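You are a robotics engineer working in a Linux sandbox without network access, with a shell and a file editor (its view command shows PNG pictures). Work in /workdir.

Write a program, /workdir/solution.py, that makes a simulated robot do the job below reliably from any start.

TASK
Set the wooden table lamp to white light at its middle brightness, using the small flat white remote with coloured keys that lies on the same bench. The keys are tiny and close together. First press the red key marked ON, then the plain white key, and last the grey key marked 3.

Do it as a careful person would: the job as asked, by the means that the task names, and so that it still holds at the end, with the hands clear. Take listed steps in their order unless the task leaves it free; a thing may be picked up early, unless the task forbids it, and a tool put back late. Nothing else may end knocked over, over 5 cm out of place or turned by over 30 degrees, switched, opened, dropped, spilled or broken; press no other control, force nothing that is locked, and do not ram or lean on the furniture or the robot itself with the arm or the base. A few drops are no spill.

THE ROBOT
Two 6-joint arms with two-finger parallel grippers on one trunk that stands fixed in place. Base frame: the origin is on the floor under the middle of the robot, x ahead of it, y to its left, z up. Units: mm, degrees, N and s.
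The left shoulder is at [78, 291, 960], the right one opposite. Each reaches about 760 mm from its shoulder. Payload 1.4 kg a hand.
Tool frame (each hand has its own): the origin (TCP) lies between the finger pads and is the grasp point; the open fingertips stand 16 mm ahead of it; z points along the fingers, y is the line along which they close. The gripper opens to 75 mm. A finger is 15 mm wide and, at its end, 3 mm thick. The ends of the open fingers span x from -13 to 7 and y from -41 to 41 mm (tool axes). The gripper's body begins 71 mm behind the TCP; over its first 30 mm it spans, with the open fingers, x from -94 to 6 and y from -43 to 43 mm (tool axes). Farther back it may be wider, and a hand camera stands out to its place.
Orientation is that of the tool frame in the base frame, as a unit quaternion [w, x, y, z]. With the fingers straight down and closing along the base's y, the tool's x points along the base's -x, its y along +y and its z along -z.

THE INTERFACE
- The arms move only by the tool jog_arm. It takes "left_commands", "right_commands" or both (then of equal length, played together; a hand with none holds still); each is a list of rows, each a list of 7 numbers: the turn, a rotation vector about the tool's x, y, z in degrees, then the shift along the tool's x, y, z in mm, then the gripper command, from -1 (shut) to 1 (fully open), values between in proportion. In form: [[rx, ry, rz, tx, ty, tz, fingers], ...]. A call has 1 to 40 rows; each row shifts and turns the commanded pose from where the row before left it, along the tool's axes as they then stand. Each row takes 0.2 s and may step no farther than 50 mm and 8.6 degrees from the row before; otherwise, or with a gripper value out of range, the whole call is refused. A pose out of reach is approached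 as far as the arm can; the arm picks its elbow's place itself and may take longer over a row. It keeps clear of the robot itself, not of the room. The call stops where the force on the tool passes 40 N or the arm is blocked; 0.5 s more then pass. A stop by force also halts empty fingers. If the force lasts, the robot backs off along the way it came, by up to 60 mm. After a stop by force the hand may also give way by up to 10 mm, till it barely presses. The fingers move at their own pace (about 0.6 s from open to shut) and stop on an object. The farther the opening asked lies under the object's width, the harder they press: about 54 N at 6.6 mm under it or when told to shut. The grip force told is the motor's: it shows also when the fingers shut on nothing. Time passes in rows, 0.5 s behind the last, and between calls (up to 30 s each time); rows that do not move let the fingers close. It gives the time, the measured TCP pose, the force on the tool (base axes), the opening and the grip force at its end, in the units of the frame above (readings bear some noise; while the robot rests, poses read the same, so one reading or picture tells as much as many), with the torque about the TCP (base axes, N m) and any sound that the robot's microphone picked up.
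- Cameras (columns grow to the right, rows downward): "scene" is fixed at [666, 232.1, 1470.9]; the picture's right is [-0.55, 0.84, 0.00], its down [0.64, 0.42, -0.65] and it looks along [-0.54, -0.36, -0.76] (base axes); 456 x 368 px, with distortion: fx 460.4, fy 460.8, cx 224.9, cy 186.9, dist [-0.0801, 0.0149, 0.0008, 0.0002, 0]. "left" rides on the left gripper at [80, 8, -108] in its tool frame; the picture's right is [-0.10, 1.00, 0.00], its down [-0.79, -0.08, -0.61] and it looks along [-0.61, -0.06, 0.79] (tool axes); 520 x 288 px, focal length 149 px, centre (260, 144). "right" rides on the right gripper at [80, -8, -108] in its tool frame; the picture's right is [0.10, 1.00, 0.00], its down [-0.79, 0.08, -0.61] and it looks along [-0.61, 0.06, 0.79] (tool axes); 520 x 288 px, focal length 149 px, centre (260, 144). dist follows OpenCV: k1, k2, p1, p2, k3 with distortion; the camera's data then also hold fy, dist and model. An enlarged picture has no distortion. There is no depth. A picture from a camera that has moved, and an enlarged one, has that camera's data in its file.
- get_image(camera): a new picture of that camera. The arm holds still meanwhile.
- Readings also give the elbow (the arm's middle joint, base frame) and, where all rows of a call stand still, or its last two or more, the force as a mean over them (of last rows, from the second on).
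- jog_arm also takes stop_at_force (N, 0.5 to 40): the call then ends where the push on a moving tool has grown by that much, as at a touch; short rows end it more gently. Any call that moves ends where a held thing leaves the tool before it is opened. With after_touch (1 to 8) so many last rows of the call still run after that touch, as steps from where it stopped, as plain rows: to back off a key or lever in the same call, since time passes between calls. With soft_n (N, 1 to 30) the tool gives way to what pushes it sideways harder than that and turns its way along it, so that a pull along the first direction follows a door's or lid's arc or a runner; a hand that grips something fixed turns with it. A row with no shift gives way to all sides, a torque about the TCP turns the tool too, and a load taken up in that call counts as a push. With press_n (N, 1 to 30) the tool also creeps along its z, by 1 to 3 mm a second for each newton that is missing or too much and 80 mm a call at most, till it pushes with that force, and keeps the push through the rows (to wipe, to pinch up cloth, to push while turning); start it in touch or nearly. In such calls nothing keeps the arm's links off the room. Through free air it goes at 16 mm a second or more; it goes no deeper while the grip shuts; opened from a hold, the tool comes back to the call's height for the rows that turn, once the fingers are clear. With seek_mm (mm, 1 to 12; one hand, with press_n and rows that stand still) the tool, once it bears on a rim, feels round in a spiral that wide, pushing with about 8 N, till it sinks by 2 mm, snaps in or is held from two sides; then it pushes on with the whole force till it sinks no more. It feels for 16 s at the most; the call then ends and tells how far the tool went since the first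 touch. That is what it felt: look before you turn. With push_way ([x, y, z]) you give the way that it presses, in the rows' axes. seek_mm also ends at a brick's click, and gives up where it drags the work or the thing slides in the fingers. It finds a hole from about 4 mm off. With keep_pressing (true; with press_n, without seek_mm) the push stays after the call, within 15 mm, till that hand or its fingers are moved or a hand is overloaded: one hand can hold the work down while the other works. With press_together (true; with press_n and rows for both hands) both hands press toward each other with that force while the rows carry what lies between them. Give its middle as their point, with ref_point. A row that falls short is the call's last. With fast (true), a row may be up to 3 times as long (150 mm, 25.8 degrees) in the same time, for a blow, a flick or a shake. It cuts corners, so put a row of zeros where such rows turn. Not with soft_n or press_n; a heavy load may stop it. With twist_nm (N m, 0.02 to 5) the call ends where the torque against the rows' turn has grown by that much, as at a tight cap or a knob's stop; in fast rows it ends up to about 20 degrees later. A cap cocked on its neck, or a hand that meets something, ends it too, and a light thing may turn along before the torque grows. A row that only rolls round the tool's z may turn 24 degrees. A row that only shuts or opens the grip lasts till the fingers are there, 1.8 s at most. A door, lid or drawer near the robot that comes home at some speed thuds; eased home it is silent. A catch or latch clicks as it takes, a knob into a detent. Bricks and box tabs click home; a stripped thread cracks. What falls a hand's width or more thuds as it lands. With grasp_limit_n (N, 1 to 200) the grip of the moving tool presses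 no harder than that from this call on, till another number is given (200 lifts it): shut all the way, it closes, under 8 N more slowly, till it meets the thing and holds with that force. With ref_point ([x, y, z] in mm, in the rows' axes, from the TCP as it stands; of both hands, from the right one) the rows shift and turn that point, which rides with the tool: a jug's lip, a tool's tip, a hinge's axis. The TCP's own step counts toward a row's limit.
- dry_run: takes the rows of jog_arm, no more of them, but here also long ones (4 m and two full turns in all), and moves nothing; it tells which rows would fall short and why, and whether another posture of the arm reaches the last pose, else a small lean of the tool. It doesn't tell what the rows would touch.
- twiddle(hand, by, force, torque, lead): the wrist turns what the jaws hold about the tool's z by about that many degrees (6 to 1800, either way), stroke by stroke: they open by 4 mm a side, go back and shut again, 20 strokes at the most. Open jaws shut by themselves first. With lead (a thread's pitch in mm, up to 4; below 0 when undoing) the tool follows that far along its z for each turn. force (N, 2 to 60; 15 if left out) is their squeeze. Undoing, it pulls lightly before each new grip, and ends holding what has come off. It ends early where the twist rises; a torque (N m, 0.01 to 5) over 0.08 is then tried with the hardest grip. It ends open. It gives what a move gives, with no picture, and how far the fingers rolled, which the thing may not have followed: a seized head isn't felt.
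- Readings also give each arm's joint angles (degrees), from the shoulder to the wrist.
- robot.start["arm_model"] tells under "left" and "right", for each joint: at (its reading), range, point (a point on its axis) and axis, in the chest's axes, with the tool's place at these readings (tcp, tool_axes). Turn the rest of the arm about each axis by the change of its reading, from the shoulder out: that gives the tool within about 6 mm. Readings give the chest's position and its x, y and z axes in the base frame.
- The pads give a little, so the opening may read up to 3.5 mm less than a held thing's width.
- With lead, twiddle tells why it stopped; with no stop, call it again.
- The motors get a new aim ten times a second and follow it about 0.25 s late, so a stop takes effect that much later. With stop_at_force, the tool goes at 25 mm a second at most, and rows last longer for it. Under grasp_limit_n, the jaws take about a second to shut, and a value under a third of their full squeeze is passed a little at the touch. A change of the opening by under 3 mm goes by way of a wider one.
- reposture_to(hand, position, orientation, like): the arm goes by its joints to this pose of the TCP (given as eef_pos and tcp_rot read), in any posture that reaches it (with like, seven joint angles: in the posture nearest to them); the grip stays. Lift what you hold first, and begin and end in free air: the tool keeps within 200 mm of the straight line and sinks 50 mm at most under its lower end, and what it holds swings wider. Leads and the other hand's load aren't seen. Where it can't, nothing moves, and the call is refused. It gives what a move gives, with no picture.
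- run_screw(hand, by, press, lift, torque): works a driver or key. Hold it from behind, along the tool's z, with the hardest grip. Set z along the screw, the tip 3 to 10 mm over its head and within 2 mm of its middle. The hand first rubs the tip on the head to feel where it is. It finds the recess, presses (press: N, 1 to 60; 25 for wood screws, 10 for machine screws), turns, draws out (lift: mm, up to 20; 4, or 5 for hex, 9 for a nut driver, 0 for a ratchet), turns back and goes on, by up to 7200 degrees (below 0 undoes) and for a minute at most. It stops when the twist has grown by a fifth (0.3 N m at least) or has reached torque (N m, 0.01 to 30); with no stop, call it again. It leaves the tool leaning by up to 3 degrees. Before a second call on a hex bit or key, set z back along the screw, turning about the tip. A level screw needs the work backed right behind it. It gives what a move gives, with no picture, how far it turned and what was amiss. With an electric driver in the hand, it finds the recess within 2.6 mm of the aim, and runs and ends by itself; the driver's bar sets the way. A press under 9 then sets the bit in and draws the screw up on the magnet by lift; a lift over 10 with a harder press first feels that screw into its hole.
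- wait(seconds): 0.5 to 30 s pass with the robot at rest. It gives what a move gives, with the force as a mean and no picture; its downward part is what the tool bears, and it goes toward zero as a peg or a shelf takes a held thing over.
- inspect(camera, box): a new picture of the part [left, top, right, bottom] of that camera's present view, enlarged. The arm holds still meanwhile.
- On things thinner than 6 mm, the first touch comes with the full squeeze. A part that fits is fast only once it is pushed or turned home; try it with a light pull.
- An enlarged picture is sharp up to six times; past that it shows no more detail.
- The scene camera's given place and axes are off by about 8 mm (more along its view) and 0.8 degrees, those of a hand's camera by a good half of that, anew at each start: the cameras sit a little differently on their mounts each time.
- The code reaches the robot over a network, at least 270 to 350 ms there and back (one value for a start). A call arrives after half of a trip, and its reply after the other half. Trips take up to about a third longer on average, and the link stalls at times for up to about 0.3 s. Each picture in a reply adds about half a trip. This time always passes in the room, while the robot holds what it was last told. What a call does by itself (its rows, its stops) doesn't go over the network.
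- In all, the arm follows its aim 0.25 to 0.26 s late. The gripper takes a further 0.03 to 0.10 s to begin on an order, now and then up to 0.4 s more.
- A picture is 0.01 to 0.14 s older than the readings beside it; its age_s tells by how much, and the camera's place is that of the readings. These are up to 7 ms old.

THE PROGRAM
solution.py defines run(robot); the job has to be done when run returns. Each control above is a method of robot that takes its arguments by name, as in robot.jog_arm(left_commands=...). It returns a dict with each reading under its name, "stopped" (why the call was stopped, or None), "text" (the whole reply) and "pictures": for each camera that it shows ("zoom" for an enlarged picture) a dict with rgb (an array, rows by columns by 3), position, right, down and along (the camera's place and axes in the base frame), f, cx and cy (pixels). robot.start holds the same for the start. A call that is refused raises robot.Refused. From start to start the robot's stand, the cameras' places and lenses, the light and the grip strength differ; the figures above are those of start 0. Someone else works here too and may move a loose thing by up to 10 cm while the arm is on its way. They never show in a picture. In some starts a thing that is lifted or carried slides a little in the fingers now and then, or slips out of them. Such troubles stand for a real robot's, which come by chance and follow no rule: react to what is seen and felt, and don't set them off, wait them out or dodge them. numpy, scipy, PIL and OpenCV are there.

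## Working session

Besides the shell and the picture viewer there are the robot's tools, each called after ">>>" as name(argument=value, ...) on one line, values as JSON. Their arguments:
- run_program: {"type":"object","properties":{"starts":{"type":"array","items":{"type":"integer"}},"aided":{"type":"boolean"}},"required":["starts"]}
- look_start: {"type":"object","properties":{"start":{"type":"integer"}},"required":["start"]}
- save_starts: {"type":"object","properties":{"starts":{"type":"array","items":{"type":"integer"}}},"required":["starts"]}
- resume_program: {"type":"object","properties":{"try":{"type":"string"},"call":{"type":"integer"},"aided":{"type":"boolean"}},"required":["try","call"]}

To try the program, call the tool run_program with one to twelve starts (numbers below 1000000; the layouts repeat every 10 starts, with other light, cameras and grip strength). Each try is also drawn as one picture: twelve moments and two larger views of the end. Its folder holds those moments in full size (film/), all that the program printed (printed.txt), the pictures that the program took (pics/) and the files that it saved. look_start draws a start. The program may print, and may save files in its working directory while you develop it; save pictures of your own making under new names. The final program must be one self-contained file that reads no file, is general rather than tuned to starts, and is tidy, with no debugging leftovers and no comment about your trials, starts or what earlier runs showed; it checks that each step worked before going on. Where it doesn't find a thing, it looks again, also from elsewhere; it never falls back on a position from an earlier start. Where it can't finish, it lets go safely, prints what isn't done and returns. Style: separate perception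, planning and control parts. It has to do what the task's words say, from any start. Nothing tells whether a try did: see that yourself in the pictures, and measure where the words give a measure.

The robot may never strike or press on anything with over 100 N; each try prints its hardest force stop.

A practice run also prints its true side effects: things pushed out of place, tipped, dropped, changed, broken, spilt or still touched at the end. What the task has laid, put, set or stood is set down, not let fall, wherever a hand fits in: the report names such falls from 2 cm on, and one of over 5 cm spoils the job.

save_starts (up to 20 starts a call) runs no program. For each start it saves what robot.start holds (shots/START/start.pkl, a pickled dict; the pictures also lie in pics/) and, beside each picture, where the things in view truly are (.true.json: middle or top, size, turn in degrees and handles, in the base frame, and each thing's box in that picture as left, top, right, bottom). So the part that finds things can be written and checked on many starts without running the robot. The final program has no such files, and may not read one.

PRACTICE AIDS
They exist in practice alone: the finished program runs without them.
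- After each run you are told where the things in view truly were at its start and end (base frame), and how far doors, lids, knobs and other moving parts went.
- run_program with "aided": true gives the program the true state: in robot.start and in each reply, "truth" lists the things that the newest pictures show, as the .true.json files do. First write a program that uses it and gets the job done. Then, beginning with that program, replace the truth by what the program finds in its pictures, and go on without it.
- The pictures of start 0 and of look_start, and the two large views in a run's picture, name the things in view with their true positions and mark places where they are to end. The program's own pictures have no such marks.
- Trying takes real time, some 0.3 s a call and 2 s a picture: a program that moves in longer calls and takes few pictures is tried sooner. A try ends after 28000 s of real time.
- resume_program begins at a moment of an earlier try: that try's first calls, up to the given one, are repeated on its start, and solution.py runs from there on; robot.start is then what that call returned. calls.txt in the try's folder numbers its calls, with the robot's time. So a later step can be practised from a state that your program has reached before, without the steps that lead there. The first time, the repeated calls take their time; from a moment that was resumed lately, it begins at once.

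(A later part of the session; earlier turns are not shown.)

View /workdir/mine/a.png

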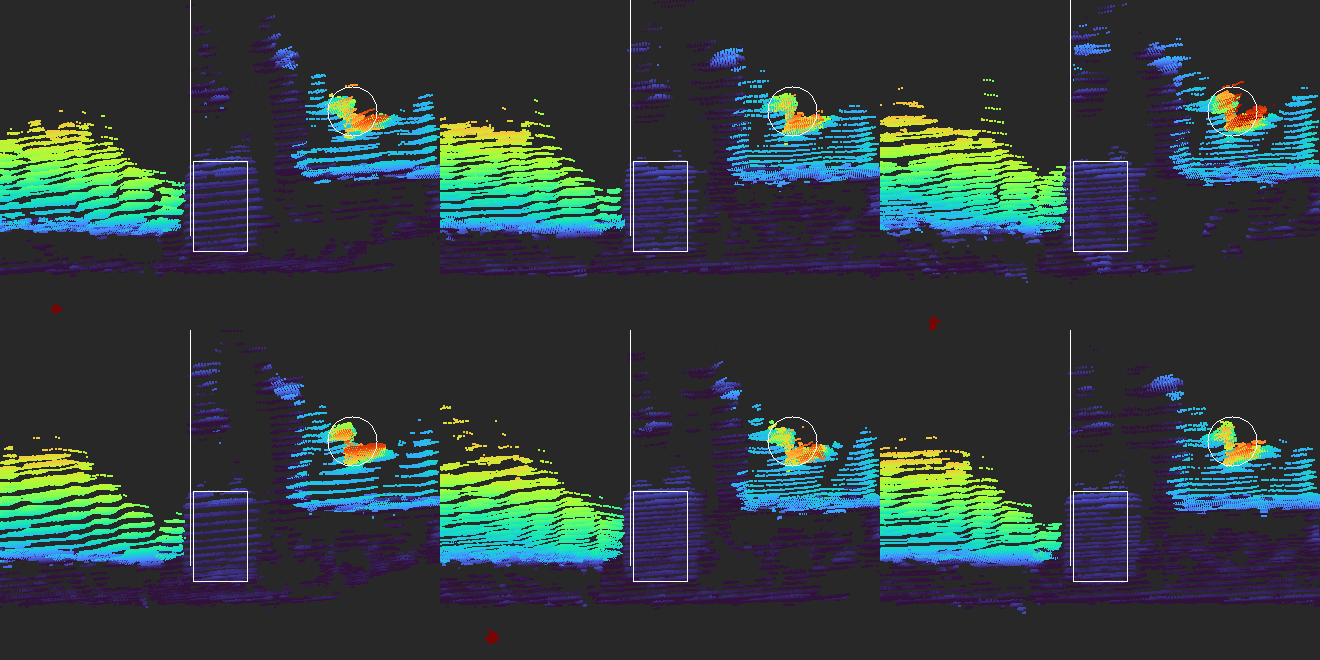

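View /workdir/mine/b.png

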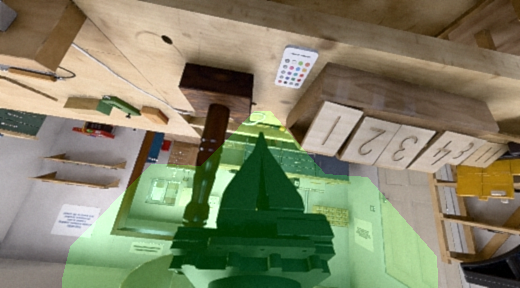

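```bash
cd /workdir && ls && wc -l src/* exp3.py && cat src/a_percep.py
```

```text
__pycache__
devlib.py
exp1.py
exp2.py
exp3.py
mine
mont.py
pics
runs
shots
solution.py
src
start0
t1.py
t2.py
t3.py
t4.py
t5.py
t6.py
  247 src/a_percep.py
   86 src/b_finger.py
   46 src/b_stereo.py
   74 src/c_kin.py
  135 src/e_control.py
   34 exp3.py
  622 total
import cv2
import numpy as np
from scipy import ndimage
from scipy.optimize import least_squares
from scipy.spatial.transform import Rotation

UP = np.array([0.0, 0.0, 1.0])

# The remote's own frame: origin in the middle of the keypad at half the keys' height,
# x toward the row with ON, z out of its face.
KEY_NAMES = ["ON", "OFF", "+", "-",
             "2", "blue", "green", "red",
             "3", "purple", "teal", "orange",
             "4", "pink", "sky", "yellow",
             "5", "white", "lime", "coral"]
KEY_COLOURS = np.array([  # as a share of the white of the remote's face
    [.88, .20, .25], [.30, .30, .30], [.60, .60, .62], [.60, .60, .62],
    [.60, .60, .62], [.35, .43, .78], [.25, .70, .49], [.88, .15, .24],
    [.60, .60, .62], [.63, .39, .74], [.33, .83, .84], [.96, .37, .18],
    [.60, .60, .62], [.99, .40, .68], [.45, .75, 1.0], [1.0, .81, .13],
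    [.60, .60, .62], [.98, .97, .95], [.64, .86, .26], [.99, .59, .43]])
ROW_PITCH, COLUMN_PITCH = 14.7, 13.0
KEY_RADIUS = 4.5
KEY_TOP = 1.0
KEY_PLACES = np.array([[(2 - row) * ROW_PITCH, (column - 1.5) * COLUMN_PITCH, 0.0]
                       for row in range(5) for column in range(4)])


def unit(vector):
    return vector / np.linalg.norm(vector)


def turn_between(a, b):
    """The least rotation that takes direction a to direction b."""
    return Rotation.align_vectors([b], [a])[0].as_matrix()


def chroma(rgb):
    """Colour without brightness, as a complex number whose angle is the hue."""
    return rgb @ np.exp(2j * np.pi / 3 * np.arange(3)).astype(np.complex64)


KEY_CHROMA = chroma(KEY_COLOURS)
COLOURED = np.flatnonzero(np.abs(KEY_CHROMA) > 0.2)
HUE_TOLERANCE = np.radians(25)


class View:
    """A picture with its camera. Camera axes: right, down, along."""

    def __init__(self, picture):
        self.rgb = np.asarray(picture["rgb"], np.float32)
        self.position = np.asarray(picture["position"], float)
        axes = np.column_stack([picture["right"], picture["down"], picture["along"]])
        self.axes = Rotation.from_matrix(axes).as_matrix()
        self.f = float(picture["f"])
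        self.centre = np.array([picture["cx"], picture["cy"]], float)
        self.size = np.array(self.rgb.shape[1::-1])

    def pixels(self, points):
        """Where points, given in the camera's axes, show in the picture."""
        return self.centre + self.f * points[..., :2] / np.maximum(points[..., 2:], 1e-6)

    def rays(self, pixels):
        flat = (np.asarray(pixels, float) - self.centre) / self.f
        return np.concatenate([flat, np.ones_like(flat[..., :1])], axis=-1)

    def from_base(self, points):
        return (points - self.position) @ self.axes

    def to_base(self, points):
        return points @ self.axes.T + self.position

    def box_round(self, points, margin):
        """The part of the picture that holds these points (camera's axes) and a margin in pixels."""
        pixels = self.pixels(points)
        low = np.clip(pixels.min(axis=0) - margin, 0, self.size - 48)
        high = np.clip(pixels.max(axis=0) + margin, low + 48, self.size)
        return [int(value) for value in (*low, *high)]

    def sample(self, points):
        """The colours at a grid of points in the camera's axes; black outside the picture."""
        return cv2.remap(self.rgb, self.pixels(points).astype(np.float32), None, cv2.INTER_LINEAR)


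def colour_spots(view, sigma, most=40):
    """Pixels and chroma of the spots of about that size that differ most in colour from their surround."""
    log = np.log(view.rgb + 40.0)
    contrast = cv2.GaussianBlur(log, (0, 0), 0.7 * sigma) - cv2.GaussianBlur(log, (0, 0), 1.3 * sigma)
    strength = np.where(contrast.min(axis=2) < 0, np.abs(chroma(contrast)) - 0.5 * contrast.min(axis=2), 0)
    strength[contrast.sum(axis=2) > 0] = 0
    peak = (strength == ndimage.maximum_filter(strength, int(2.5 * sigma) | 1)) & (strength > 0.02)
    rows, columns = np.nonzero(peak)
    smooth = cv2.GaussianBlur(view.rgb, (0, 0), 0.3 * sigma)
    reach = int(4 * sigma) | 1
    white = cv2.dilate(smooth, np.ones((reach, reach), np.uint8))[rows, columns] + 1
    hue = chroma(smooth[rows, columns] / white)
    rank = np.abs(hue) * strength[rows, columns] * white.min(axis=1) ** 2
    best = [i for i in np.argsort(-rank) if abs(hue[i]) > 0.07][:most]
    return np.column_stack([columns, rows])[best].astype(float), hue[best]


def match_keypad(view, sigma):
    """The largest set of spots of that size that lie, by place and hue, like the coloured keys: {key: pixel}."""
    spots, hues = colour_spots(view, sigma)
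    rays = view.rays(spots) @ view.axes.T
    below = rays[:, 2] < -0.1
    rays, spots, hues = rays[below], spots[below], hues[below]
    if len(spots) < 5:
        return {}
    ground = (rays[:, 0] + 1j * rays[:, 1]) / -rays[:, 2]
    model = KEY_PLACES[COLOURED, 0] + 1j * KEY_PLACES[COLOURED, 1]
    design = np.column_stack([model.real, model.imag, np.ones(len(model))])
    alike = np.abs(np.angle(hues[None] / KEY_CHROMA[COLOURED, None])) < HUE_TOLERANCE
    neighbours = np.argwhere(np.triu(np.abs(model[:, None] - model) < 1.1 * ROW_PITCH, 1))
    apart = np.linalg.norm(spots[:, None] - spots, axis=2)
    adjacent = (apart > 2.5 * sigma) & (apart < 7 * sigma)

    def pair_up(expected, scale):
        miss = np.where(alike, np.abs(expected[:, None] - ground), np.inf)
        keys = np.flatnonzero(miss.min(axis=1) < 0.9 * KEY_RADIUS * scale)
        return keys, miss.argmin(axis=1)[keys]

    best = {}
    for a, b in neighbours:
        for i in np.flatnonzero(alike[a]):
            for j in np.flatnonzero(alike[b] & adjacent[i]):
                scale = (ground[j] - ground[i]) / (model[b] - model[a])
                keys, found = pair_up(ground[i] + scale * (model - model[a]), abs(scale))
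                for _ in range(2):
                    if len(keys) >= 4:
                        affine = np.linalg.lstsq(design[keys], ground[found], rcond=None)[0]
                        keys, found = pair_up(design @ affine, 0.7 * abs(scale))
                if len(set(found)) == len(keys) > len(best):
                    best = dict(zip(COLOURED[keys], spots[found]))
    return best


class Sighting:
    """The remote's pose in the axes of the camera that saw it."""

    def __init__(self, view, key_pixels):
        self.view = view
        self.keys = np.array(list(key_pixels))
        self.key_pixels = np.array(list(key_pixels.values()))
        places = KEY_PLACES[self.keys]
        rays = view.rays(self.key_pixels) @ view.axes.T
        scale, middle = np.polyfit(places[:, 0] + 1j * places[:, 1], (rays[:, 0] + 1j * rays[:, 1]) / -rays[:, 2], 1)
        level = view.axes.T @ Rotation.from_rotvec(np.angle(scale) * UP).as_matrix()
        origin = view.axes.T @ np.array([middle.real, middle.imag, -1.0]) / abs(scale)
        mm_per_pixel = origin[2] / view.f
        spread = np.hypot(0.3, np.where(np.isin(self.keys, COLOURED), 0.05, 0.15) / mm_per_pixel)

        def pose(x):
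            return level @ Rotation.from_rotvec(x[:3]).as_matrix(), x[3:]

        def misses(x):
            axes, origin = pose(x)
            return view.pixels(places @ axes.T + origin) - self.key_pixels

        def cost(x):
            return np.r_[(misses(x) / spread[:, None]).ravel(), x[:2] / np.radians(4)]

        fit = least_squares(cost, np.r_[0, 0, 0, origin], loss="soft_l1", f_scale=2.0, x_scale="jac")
        self.axes, self.origin = pose(fit.x)
        self.miss = misses(fit.x) * mm_per_pixel
        self.error = np.median(np.linalg.norm(misses(fit.x), axis=1)) * mm_per_pixel
        # The remote lies level, so any tilt that it seems to have is the error of the camera's read pose.
        self.levelling = turn_between(view.axes @ self.axes[:, 2], UP)
        self.level_axes = self.levelling @ view.axes @ self.axes

    def in_camera(self, points):
        return points @ self.axes.T + self.origin

    def in_remote(self, points):
        return (points - self.origin) @ self.axes

    def in_base(self, points):
        return self.view.to_base(self.in_camera(points))


PATCH = np.stack(np.meshgrid(np.linspace(-7.5, 7.5, 91), np.linspace(-7.5, 7.5, 91), [0.0]), axis=-1)[:, :, 0]
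PATCH_RADIUS = np.linalg.norm(PATCH, axis=-1)
PATCH_RING = np.abs(PATCH_RADIUS - 6.9) < 0.3


def key_patch(sighting, key):
    """The key seen from straight above, as a share of the white round it; None where it is hidden."""
    patch = sighting.view.sample(sighting.in_camera(PATCH + KEY_PLACES[key]))
    ring = patch[PATCH_RING]
    white = np.percentile(ring, 70, axis=0)
    if white.min() < 40 or np.percentile(ring.sum(axis=1), 5) < 0.42 * white.sum():
        return None
    return patch / white


def key_middle(sighting, key):
    """The pixel at the middle of a key's outline; None where the key doesn't show whole."""
    patch = key_patch(sighting, key)
    if patch is None or KEY_NAMES[key] == "white":
        return None
    if key in COLOURED:
        shade = np.sqrt(np.maximum(patch.max(axis=2), 0.3))
        signal = (chroma(patch) / KEY_CHROMA[key]).real / shade
    else:
        signal = (1 - patch.mean(axis=2)) / (1 - KEY_COLOURS[key].mean())
    level = np.percentile(signal[PATCH_RADIUS < 0.9 * KEY_RADIUS], 65)
    if level < 0.2:
        return None
    mask = ((signal > 0.5 * level) & (PATCH_RADIUS < 6.9)).astype(np.uint8)
    outline = cv2.convexHull(max(cv2.findContours(mask, cv2.RETR_EXTERNAL, cv2.CHAIN_APPROX_NONE)[0],
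                                 key=cv2.contourArea))
    inside = cv2.fillConvexPoly(np.zeros_like(mask), outline, 1) > 0
    if not 0.7 < inside.sum() / (PATCH_RADIUS < KEY_RADIUS).sum() < 1.7:
        return None
    hue = chroma(patch[inside].mean(axis=0))
    if (abs(np.angle(hue / KEY_CHROMA[key])) > HUE_TOLERANCE) if key in COLOURED else (abs(hue) > 0.15):
        return None
    return sighting.view.pixels(sighting.in_camera(KEY_PLACES[key] + PATCH[inside].mean(axis=0)))


def spot_remote(view):
    """Rough sightings of what may be the remote, the likeliest first."""
    matches = [match_keypad(view, sigma) for sigma in 1.1 * 1.45 ** np.arange(9)]
    sightings = [Sighting(view, match) for match in matches if len(match) >= 5]
    return sorted((s for s in sightings if s.error < 2.0), key=lambda s: s.error - len(s.keys))


def refine(sighting):
    """The exact sighting for a rough one; None where the keys aren't there."""
    for _ in range(3):
        middles = {key: key_middle(sighting, key) for key in range(len(KEY_NAMES))}
        middles = {key: pixel for key, pixel in middles.items() if pixel is not None}
        if len(middles) < 6 or np.isin(list(middles), COLOURED).sum() < 4:
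            return None
        sighting = Sighting(sighting.view, middles)
    return sighting if sighting.error < 0.6 else None


def measure_remote(view, expected=None):
    """An exact sighting of the remote, or None. expected: where its keys last were, in the base frame."""
    if expected is not None:
        pixels = view.pixels(view.from_base(expected))
        sighting = refine(Sighting(view, dict(enumerate(pixels))))
        if sighting:
            return sighting
    return next(filter(None, map(refine, spot_remote(view))), None)
```

```bash
cd /workdir && cat src/b_finger.py src/b_stereo.py src/c_kin.py
```

```text
# The edge of the shut fingertips that faces the hand's camera, in the tool frame.
TIP = np.array([6.0, 0.0, 16.0])
TIP_HALF_WIDTH = 1.7
FINGER_THICKNESS = 2.85
FINGER_TAPER = 0.17
FACE_STEP = 0.1
FACE_Y = np.arange(-60, 60, FACE_STEP)
FACE_Z = np.arange(TIP[2] + 36, TIP[2] - 44, -FACE_STEP)


class FingerPicture:
    """A hand camera's picture laid onto the plane of the fingers' near face (FACE_Z by FACE_Y)."""

    FLANK = np.arange(2.0, 14.0, 0.5)  # the stretch behind the tip whose outline is used
    LEAST_CONTRAST = 0.35

    def __init__(self, view, tcp, tool_axes):
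        self.to_camera = lambda points: view.from_base(points @ tool_axes.T + tcp)
        y, z = np.meshgrid(FACE_Y, FACE_Z)
        light = view.sample(self.to_camera(np.stack([np.full_like(y, TIP[0]), y, z], axis=-1))) @ [0.6, 0.4, 0]
        self.light = cv2.GaussianBlur(light, (0, 0), 1.5)
        self.log = np.log(cv2.GaussianBlur(light, (0, 0), 3) + 10)

    def shut_tip(self):
        """Row and column of the point of the shut fingers; None where it doesn't stand out."""
        def at(back, aside):
            return np.roll(self.log, (-round(back / FACE_STEP), -round(aside / FACE_STEP)), (0, 1))

        contrasts = [at(-1.2, 0) - at(1.2, 0)]
        for side in (-1, 1):
            for stretch in ((2, 4, 6), (8, 10, 12)):
                edges = [(back, side * (TIP_HALF_WIDTH + FINGER_TAPER * back)) for back in stretch]
                contrasts.append(np.mean([at(back, y + 0.8 * side) - at(back, y - 0.8 * side)
                                          for back, y in edges], axis=0))
        score = np.min(contrasts, axis=0) * np.outer(np.abs(FACE_Z - TIP[2]) < 30, np.abs(FACE_Y) < 18)
        row, column = np.unravel_index(score.argmax(), score.shape)
        if score[row, column] < self.LEAST_CONTRAST:
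            return None
        profile = self.light[row - 15:row + 16, column - 8:column + 9].mean(axis=1)
        return row - 15 + steepest_fall(profile), column

    def outer_edge(self, tip_row, near_y, reach, side):
        """The y at which a finger's outer flank would meet the tip's row; NaN where it doesn't stand out."""
        inward = near_y - side * np.arange(-reach, reach, FACE_STEP)
        columns = (inward + side * FINGER_TAPER * self.FLANK[:, None] - FACE_Y[0]) / FACE_STEP
        rows = np.broadcast_to(tip_row + self.FLANK[:, None] / FACE_STEP, columns.shape)
        profile = np.median(ndimage.map_coordinates(self.light, [rows, columns], order=1), axis=0)
        edge = 10 + steepest_fall(profile[10:-10])
        contrast = np.log((profile[round(edge) - 8] + 10) / (profile[round(edge) + 8] + 10))
        return inward[0] - side * edge * FACE_STEP if contrast > self.LEAST_CONTRAST else np.nan


def steepest_fall(profile):
    """The fractional index at which a profile falls fastest."""
    fall = -np.gradient(profile)
    index = np.arange(len(fall))
    weight = np.clip(fall - 0.5 * fall.max(), 1e-9, None) * (np.abs(index - fall.argmax()) < 8)
    return float(weight @ index / weight.sum())


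def locate_fingertip(shut, opened):
    """The shut fingertips in the camera's axes, or None.

    The shut fingers give the direction. How far apart they look at known openings
    (opened: pairs of opening and FingerPicture) gives the distance.
    """
    point = shut.shut_tip()
    if point is None:
        return None
    row, column = point

    def edges(picture, opening):
        half = opening / 2 + (FINGER_THICKNESS if opening else TIP_HALF_WIDTH)
        return np.array([picture.outer_edge(row, FACE_Y[column] + side * half, 2 + 0.2 * half, side)
                         for side in (-1, 1)])

    middle = edges(shut, 0).mean()
    scales = np.ravel([(opening / 2 + FINGER_THICKNESS) / np.abs(edges(picture, opening) - middle)
                       for opening, picture in opened])
    print('DBG scales', scales.round(4).tolist(), round(middle, 2), round(FACE_Z[0] - row * FACE_STEP, 2))
    agreeing = max((scales[np.abs(scales - scale) < 0.008] for scale in scales), key=len)
    if len(agreeing) < 3:
        return None
    return agreeing.mean() * shut.to_camera(np.array([TIP[0], middle, FACE_Z[0] - row * FACE_STEP]))


def own_hand(mount):
    """The pixels of a hand camera that its shut gripper may cover. mount: its View in the tool frame."""
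    outline = [(12, 0, 20), (12, 22, -30), (12, 32, -52), (12, 58, -52), (12, 66, -90), (-40, 75, -130)]
    outline = np.array(outline + [(x, -y, z) for x, y, z in reversed(outline)], float)
    mask = np.zeros(mount.size[::-1], np.uint8)
    cv2.fillPoly(mask, [mount.pixels(mount.from_base(outline)).astype(np.int32)], 1)
    return cv2.dilate(mask, np.ones((17, 17), np.uint8)) > 0


def surroundings(shots, hidden):
    """Points on the things round the remote, in its frame, by plane-sweep stereo.

    shots: pairs of a whole picture and a sighting from the same place. hidden: pixels to leave out.
    """
    def mean(image):
        return cv2.GaussianBlur(image, (0, 0), 2.2)

    def texture(view):
        grey = np.sqrt(view.rgb.mean(axis=2) + 10)
        return cv2.GaussianBlur(grey, (0, 0), 0.7) - cv2.GaussianBlur(grey, (0, 0), 2.5)

    (view, sighting), others = shots[0], shots[1:]
    rays = view.rays(np.stack(np.meshgrid(*map(np.arange, view.size)), axis=-1)).astype(np.float32)
    depths = 1 / np.linspace(1 / 90, 1 / 3000, 110)
    reference = texture(view)
    energy = mean(reference ** 2)
    likeness = np.zeros((len(depths), *reference.shape), np.float32)
    witnesses = np.zeros_like(likeness)
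    for other, other_sighting in others:
        layers = np.dstack([texture(other), ~hidden]).astype(np.float32)
        origin = other_sighting.in_camera(sighting.in_remote(np.zeros(3))).astype(np.float32)
        turned = rays @ (sighting.axes @ other_sighting.axes.T).astype(np.float32)
        for i, depth in enumerate(depths):
            pixels = other.pixels(origin + float(depth) * turned).astype(np.float32)
            warped, shows = cv2.split(cv2.remap(layers, pixels, None, cv2.INTER_LINEAR))
            likeness[i] += shows * 2 * mean(warped * reference) / (energy + mean(warped ** 2) + 1e-3)
            witnesses[i] += shows
    likeness /= np.maximum(witnesses, 2)
    best = likeness.argmax(axis=0)
    peak = likeness.max(axis=0)
    likeness[np.abs(np.arange(len(depths))[:, None, None] - best) < 6] = -1
    sure = (peak > 0.75) & (1 - peak < 0.6 * (1 - likeness.max(axis=0))) & ~hidden & (best > 0)
    layer = cv2.filterSpeckles(np.where(sure, best, -9).astype(np.int16), -9, 60, 1)[0]
    return sighting.in_remote(rays[layer > 0] * depths[layer[layer > 0], None])


BASE, SHOULDER, ELBOW, WRIST_PITCH, WRIST_YAW, WRIST_ROLL = 0, 1, 3, 4, 5, 6


class Kinematics:
    """One arm's geometry in the base frame. Joint angles are in degrees."""

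    def __init__(self, start, side):
        model = start["arm_model"][side]
        chest, chest_axes = np.array(start["chest position"]), np.array(start["chest axes"])
        self.home = np.array(model["at"])
        self.low, self.high = np.array(model["range"]).T
        self.points = np.array(model["point"]) @ chest_axes + chest
        self.axes = np.array(model["axis"]) @ chest_axes
        self.tcp = np.array(model["tcp"]) @ chest_axes + chest
        self.tool_axes = Rotation.from_matrix((np.array(model["tool_axes"]) @ chest_axes).T).as_matrix()

    def chain(self, joints):
        """The joints' points and axes, the TCP and the tool's axes."""
        turns = Rotation.from_rotvec(self.axes * (joints - self.home)[:, None], degrees=True).as_matrix()
        turn, shift = np.eye(3), np.zeros(3)
        points, axes = [], []
        for point, axis, own_turn in zip(self.points, self.axes, turns):
            points.append(turn @ point + shift)
            axes.append(turn @ axis)
            turn = turn @ own_turn
            shift = points[-1] - turn @ point
        return np.array(points), np.array(axes), turn @ self.tcp + shift, turn @ self.tool_axes

    def pose(self, joints):
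        return self.chain(joints)[2:]

    def tip(self, joints):
        tcp, tool_axes = self.pose(joints)
        return tcp + tool_axes @ TIP

    def jacobian(self, joints):
        """The fingertips' shift (mm) and turn (radians) for a degree of each joint."""
        points, axes, tcp, tool_axes = self.chain(joints)
        return np.radians(np.hstack([np.cross(axes, tcp + tool_axes @ TIP - points), axes]).T)

    def solve(self, tip, tool_axes, joints):
        """The joint angles near the given ones that put the fingertips there; None if out of reach."""
        for _ in range(40):
            tcp, axes = self.pose(joints)
            miss = np.r_[tip - tcp - axes @ TIP, Rotation.from_matrix(tool_axes @ axes.T).as_rotvec()]
            if np.abs(miss[:3]).max() < 0.02 and np.abs(miss[3:]).max() < 1e-4:
                return joints
            step = np.linalg.lstsq(self.jacobian(joints), miss, rcond=None)[0]
            joints = np.clip(joints + step * min(1, 15 / np.abs(step).max()), self.low, self.high)
        return None

    def line(self, joints, tip, tool_axes, pace):
        """Joint angles, a row apart, that take the fingertips straight there; None if out of reach."""
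        start, start_axes = self.tip(joints), self.pose(joints)[1]
        turn = Rotation.from_matrix(tool_axes @ start_axes.T).as_rotvec()
        rows = 1 + int(max(np.linalg.norm(tip - start) / pace, np.linalg.norm(turn) / np.radians(4)))
        path = []
        for share in np.linspace(0, 1, rows + 1)[1:]:
            joints = self.solve(start + share * (tip - start),
                                Rotation.from_rotvec(share * turn).as_matrix() @ start_axes, joints)
            if joints is None:
                return None
            path.append(joints)
        return path


HOVER = 50.0


def leaning(back, right=0.0, turn=0.0):
    """Tool axes with the fingers down, the hand leaning back and to the right, then turned about the vertical."""
    return Rotation.from_euler("ZYX", [turn, -back, right], degrees=True).as_matrix() @ np.diag([-1.0, 1.0, -1.0])
```

```bash
cd /workdir && cat src/e_control.py exp3.py devlib.py t6.py mont.py
```

```text
class Setback(Exception):
    """A step didn't work; the job may be taken up again from a fresh look."""


class Arm:
    """Moves one arm by its joints and takes pictures with its hand's camera."""

    def __init__(self, robot, side):
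        self.robot, self.side = robot, side
        self.kinematics = Kinematics(robot.start, side)
        self.aim = self.kinematics.home.copy()
        self.grip = 1.0
        self.clicks = 0
        self.note(robot.start)
        self.mount = View(robot.start["pictures"][side])  # the camera with its pose in the tool frame
        self.mount.position = (self.mount.position - self.tcp) @ self.tool_axes
        self.mount.axes = self.tool_axes.T @ self.mount.axes

    def note(self, reply):
        self.joints = np.array(reply[f"{self.side}_joint angles"])
        self.tcp = np.array(reply[f"{self.side}_eef_pos"])
        self.tool_axes = Rotation.from_quat(np.roll(reply[f"{self.side}_tcp_rot"], -1)).as_matrix()
        self.tip = self.tcp + self.tool_axes @ TIP
        self.opening = reply[f"{self.side}_width"]
        self.clicks += str(reply.get("heard")).count("click")

    def play(self, path):
        """Commands a list of joint angles, one row each."""
        for first in range(0, len(path), 40):
            part = path[first:first + 40]
            poses = [self.kinematics.pose(joints) for joints in [self.aim, *part]]
            rows = [np.r_[Rotation.from_matrix(axes.T @ next_axes).as_rotvec(degrees=True),
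                          (next_tcp - tcp) @ axes, self.grip].tolist()
                    for (tcp, axes), (next_tcp, next_axes) in zip(poses, poses[1:])]
            reply = self.robot.jog_arm(**{f"{self.side}_commands": rows})
            self.note(reply)
            self.aim = part[-1]
            if reply["stopped"] or "out of reach" in reply["text"]:
                self.aim = self.joints.copy()
                raise Setback(f"the {self.side} arm stopped short ({reply['stopped'] or 'out of reach'})")

    def turn_joints(self, goal, pace):
        rows = max(1, int(np.ceil(np.abs(goal - self.aim).max() / pace)))
        self.play(list(np.linspace(self.aim, goal, rows + 1)[1:]))

    def move(self, tip, tool_axes, pace=20.0):
        path = self.kinematics.line(self.aim, tip, tool_axes, pace)
        if path is None:
            raise Setback(f"the {self.side} arm can't reach {tip.round()}")
        self.play(path)

    def set_grip(self, grip):
        self.grip = grip
        self.play([self.aim] * 4)

    def enlarge(self, box):
        return View(self.robot.inspect(camera=self.side, box=box)["pictures"]["zoom"])

    def look(self):
        return View(self.robot.get_image(camera=self.side)["pictures"][self.side])

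    def look_at(self, points, margin):
        return self.enlarge(self.mount.box_round(self.mount.from_base((points - self.tcp) @ self.tool_axes), margin))

    def look_at_fingers(self):
        corners = TIP + np.array([[0, side * (self.opening / 2 + 4), z] for side in (-1, 1) for z in (0, -14)])
        view = self.enlarge(self.mount.box_round(self.mount.from_base(corners), 20))
        return FingerPicture(view, self.tcp, self.tool_axes)


class Presser:
    """Presses the remote's keys with one arm, steering by that hand's camera."""

    def __init__(self, arm, keys_seen):
        self.arm = arm
        self.keys_seen = keys_seen
        self.fingertip = None

    def sight(self, view=None):
        sighting = (measure_remote(view or self.arm.look_at(self.keys_seen, 14), self.keys_seen)
                    or measure_remote(self.arm.look_at(self.keys_seen, 45)))
        if sighting is None:
            raise Setback("the remote is out of sight")
        self.keys_seen = sighting.in_base(KEY_PLACES)
        self.sighting = sighting
        return sighting

    def offset(self, key, view=None):
        """From the top of the key to the fingertips, in base axes."""
        sighting = self.sight(view)
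        offset = sighting.level_axes @ (sighting.in_remote(self.fingertip) - KEY_PLACES[key] - KEY_TOP * UP)
        DBG(self, key, offset)
        return offset

    def hover(self, key, tool_axes):
        above = self.arm.tip - self.offset(key) + HOVER * UP
        self.arm.move(above, self.sighting.levelling.T @ tool_axes, pace=10.0)

    def settle(self, key):
        arm = self.arm
        for _ in range(60):
            offset = self.offset(key)
            height = offset[2]
            rates = arm.kinematics.jacobian(arm.joints)[:3]
            sink = -rates[2, SHOULDER]
            landing = np.c_[np.eye(2), rates[:2, SHOULDER] / sink]
            miss = landing @ offset
            wide = np.linalg.norm(miss)
            if height < 3.0 and wide < 1.7:
                return height
            goal = arm.aim.copy()
            if wide > 0.8:
                goal[[BASE, WRIST_PITCH]] -= 0.7 * np.linalg.solve(landing @ rates[:, [BASE, WRIST_PITCH]], miss)
            if height < 0.8 * wide:
                goal[SHOULDER] = min(goal[SHOULDER], arm.joints[SHOULDER] - 0.5) - 6.0 / sink
            elif wide < 1.7 + 0.1 * height and height >= 3.0:
                goal[SHOULDER] = max(goal[SHOULDER], arm.joints[SHOULDER] + 0.3) + min(0.35 * height, 12.0) / sink
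            arm.turn_joints(goal, 0.5)
        raise Setback("the fingertips didn't settle over the key")

    def push(self, key, height):
        arm = self.arm
        sink = -arm.kinematics.jacobian(arm.joints)[2, SHOULDER]
        clicks = arm.clicks
        goal = arm.aim.copy()
        goal[SHOULDER] = arm.joints[SHOULDER] + height / sink + 3.0
        arm.turn_joints(goal, 0.35)
        view = arm.look_at(self.keys_seen, 14)
        print('PUSH', KEY_NAMES[key], 'clicks', clicks, arm.clicks, end=' ')
        self.offset(key, view)
        goal = arm.aim.copy()
        goal[SHOULDER] = arm.joints[SHOULDER] - 0.7 - HOVER / sink
        arm.turn_joints(goal, 1.5)

import sys; sys.path.insert(0,'/workdir')
from devlib import Log
np.set_printoptions(precision=1,suppress=True,linewidth=200)
def DBG(P,key,off):
    a=P.arm;s=P.sighting;r=a.robot.log[-1][2]
    now={t['name'][12:]:t['now'] for t in r.get('truth',[]) if abs(t.get('now',0))>0.01}
    print(len(a.robot.log)-1,KEY_NAMES[key],'off',off,'dq',(a.joints-a.aim)[[0,1,3,4,5,6]],'key',a.tip-off,len(s.keys),round(s.error,2),np.degrees(Rotation.from_matrix(s.view.axes@s.axes).as_rotvec()),a.clicks,now or '')
def run(robot):
    robot=Log(robot)
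    try:
        L,A=Arm(robot,'left'),Arm(robot,'right')
        s=measure_remote(View(robot.start['pictures']['scene'])); P=s.in_base(np.zeros(3))
        L.move(np.array([250,260,1020.]),leaning(15))
        A.grip=-1.0
        pr=Presser(A,s.in_base(KEY_PLACES))
        for d in ([0,-40,0],[0,0,-35],[0,40,0],[0,0,0]):
            A.move(P+[-120,0,190]+d,leaning(38))
            A.look();A.enlarge([130,0,390,144])
            try: pr.sight()
            except Setback: print('lost')
        R=leaning(25,12)
        A.move(P+[-130,-25,65],R)
        op=[]
        for g in (0.85,0.5,0.15,-1.0):
            A.set_grip(g); op.append((A.opening,A.look_at_fingers()))
        pr.fingertip=locate_fingertip(op[-1][1],op[:-1]); print('tip',pr.fingertip)
        for name in ('ON','white','3'):
            key=KEY_NAMES.index(name)
            pr.hover(key,R); pr.push(key,pr.settle(key))
        A.move(P+[-130,-25,150],R)
        robot.get_image(camera='scene')
        print('clicks',A.clicks)
    finally: robot.save(); print('.'*10+' '*3000)
import numpy as np, pickle
from scipy.spatial.transform import Rotation as Rot
def R_of(q): return Rot.from_quat([q[1],q[2],q[3],q[0]]).as_matrix()
def q_of(R):
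    q=Rot.from_matrix(R).as_quat(); return [q[3],q[0],q[1],q[2]]
DOWN=np.diag([-1.,1,-1])
def ori(yaw=0,lean=0,side=0):
    return Rot.from_euler('ZYX',[yaw,-lean,side],degrees=True).as_matrix()@DOWN
class Log:
    def __init__(s,robot): s.r=robot; s.log=[('start',{},robot.start)]; s.start=robot.start; s.Refused=robot.Refused
    def __getattr__(s,n):
        def f(**k):
            r=getattr(s.r,n)(**k); s.log.append((n,k,r)); return r
        return f
    def save(s): pickle.dump(s.log,open('log.pkl','wb'))
def extra(r):
    return [l for l in r['text'].split('\n') if not l.startswith(('left_','right_','chest','t:','left joints allow','right joints allow'))]
class Arm:
    def __init__(s,robot,h):
        s.robot=robot; s.h=h; s.r=robot.start; s.sync(); s.g=1
    @property
    def p(s): return np.array(s.r[s.h+'_eef_pos'])
    @property
    def R(s): return R_of(s.r[s.h+'_tcp_rot'])
    def sync(s): s.cp=s.p; s.cR=s.R
    def go(s,p=None,R=None,step=25,hold=0,quiet=False,**k):
        p=s.cp if p is None else np.array(p,float); R=s.cR if R is None else R
        rv=Rot.from_matrix(s.cR.T@R).as_rotvec()
        n=max(1,int(np.ceil(np.linalg.norm(p-s.cp)/step-1e-6)),int(np.ceil(np.degrees(np.linalg.norm(rv))/6)))
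        rows=[];Rc=s.cR
        for i in range(n):
            rows.append([*np.degrees(rv/n),*(Rc.T@(p-s.cp)/n),s.g]); Rc=Rc@Rot.from_rotvec(rv/n).as_matrix()
        rows+=[[0]*6+[s.g]]*hold
        s.r=s.robot.jog_arm(**{s.h+'_commands':[[float(v) for v in r] for r in rows]},**k)
        s.cp=p;s.cR=R
        if not quiet: s.show()
        return s.r
    def show(s):
        r=s.r;h=s.h
        print(r['t'],h,'cmd',s.cp.round(1),'err',(s.p-s.cp).round(1),np.degrees(Rot.from_matrix(s.R@s.cR.T).as_rotvec()).round(1),'F',r[h+'_force'],r[h+'_joint angles'],r['stopped'],extra(r))
class JArm(Arm):
    def __init__(s,robot,h,K):
        super().__init__(robot,h); s.K=K; s.cq=K.home.copy()
    @property
    def q(s): return np.array(s.r[s.h+'_joint angles'])
    def path(s,qs,hold=0,**k):
        rows=[];p,R=s.K.pose(s.cq)
        for q in qs:
            p2,R2=s.K.pose(q); rows.append([*Rot.from_matrix(R.T@R2).as_rotvec(degrees=True),*(R.T@(p2-p)),s.g]); p,R=p2,R2
        rows+=[[0]*6+[s.g]]*hold
        s.r=s.robot.jog_arm(**{s.h+'_commands':[[float(v) for v in r] for r in rows]},**k)
        if len(qs): s.cq=qs[-1]
        s.cp,s.cR=p,R
    def line(s,tip,R=None,step=25,**k):
        t0=s.K.tip(s.cq);R0=s.K.pose(s.cq)[1];R=R0 if R is None else R
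        rv=Rot.from_matrix(R@R0.T).as_rotvec()
        n=max(1,int(np.ceil(np.linalg.norm(tip-t0)/step)),int(np.ceil(np.degrees(np.linalg.norm(rv))/6)))
        qs=[];q=s.cq
        for i in range(1,n+1):
            q=s.K.solve(t0+(tip-t0)*i/n,Rot.from_rotvec(rv*i/n).as_matrix()@R0,q);qs.append(q)
        s.path(qs,**k)
import sys,time,pickle
for f in 'a_percep b_finger b_stereo c_kin e_control'.split(): exec(open(f'src/{f}.py').read())
class Rb: pass
def top(P):
    im=np.full((330,440,3),40,np.uint8)
    P=P[np.argsort(P[:,2])]
    col=cv2.applyColorMap(np.clip(P[:,2]+8,0,255).astype(np.uint8)[:,None],cv2.COLORMAP_TURBO)[:,0]
    u=(220-P[:,1]*.9).astype(int);v=(200-P[:,0]*.9).astype(int);ok=(u>=0)&(u<439)&(v>=0)&(v<329)&(P[:,2]>-30)
    for a in (0,1):
        for b in (0,1): im[v[ok]+a,u[ok]+b]=col[ok]
    cv2.rectangle(im,(220-27,200-39),(220+27,200+51),(255,255,255)); cv2.circle(im,(220+132,200-89),25,(255,255,255)); cv2.line(im,(190,0),(190,235),(255,255,255))
    return im
if __name__=='__main__':
  out=[]
  for st in (0,1,2,5,6,7):
    log=pickle.load(open(f'runs/008_start{st}/log.pkl','rb')); rb=Rb();rb.start=log[0][2];A=Arm(rb,'right')
    shots=[(View(r['pictures']['right']),measure_remote(View(log[i+2][2]['pictures']['zoom']))) for i,(n,k,r) in enumerate(log[:25]) if n=='get_image']
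    shots=[s for s in shots if s[1]]
    t=time.time();hid=own_hand(A.mount);P=np.vstack([surroundings(shots[i:]+shots[:i],hid) for i in (0,2)]);print(st,len(shots),len(P),time.time()-t)
    out.append(top(P))
    if st==6: m=shots[0][0].rgb.copy();m[hid,1]+=50
  cv2.imwrite('mine/a.png',np.vstack([np.hstack(out[:3]),np.hstack(out[3:])]))
  cv2.imwrite('mine/b.png',m[:,:,::-1].clip(0,255).astype('u1'))
import sys,cv2,numpy as np,os
out,n,scale=sys.argv[1],int(sys.argv[2]),float(sys.argv[3])
ims=[]
for f in sys.argv[4:]:
    im=cv2.imread(f); im=cv2.resize(im,None,fx=scale,fy=scale,interpolation=cv2.INTER_CUBIC if scale>1 else cv2.INTER_AREA)
    cv2.putText(im,os.path.basename(f)[:-4],(4,14),0,0.45,(0,255,255),1); ims.append(im)
H=max(i.shape[0] for i in ims);W=max(i.shape[1] for i in ims)
ims=[cv2.copyMakeBorder(i,0,H-i.shape[0],0,W-i.shape[1],0) for i in ims]
while len(ims)%n: ims.append(np.zeros_like(ims[0]))
cv2.imwrite(out,np.vstack([np.hstack(ims[i:i+n]) for i in range(0,len(ims),n)]))
```

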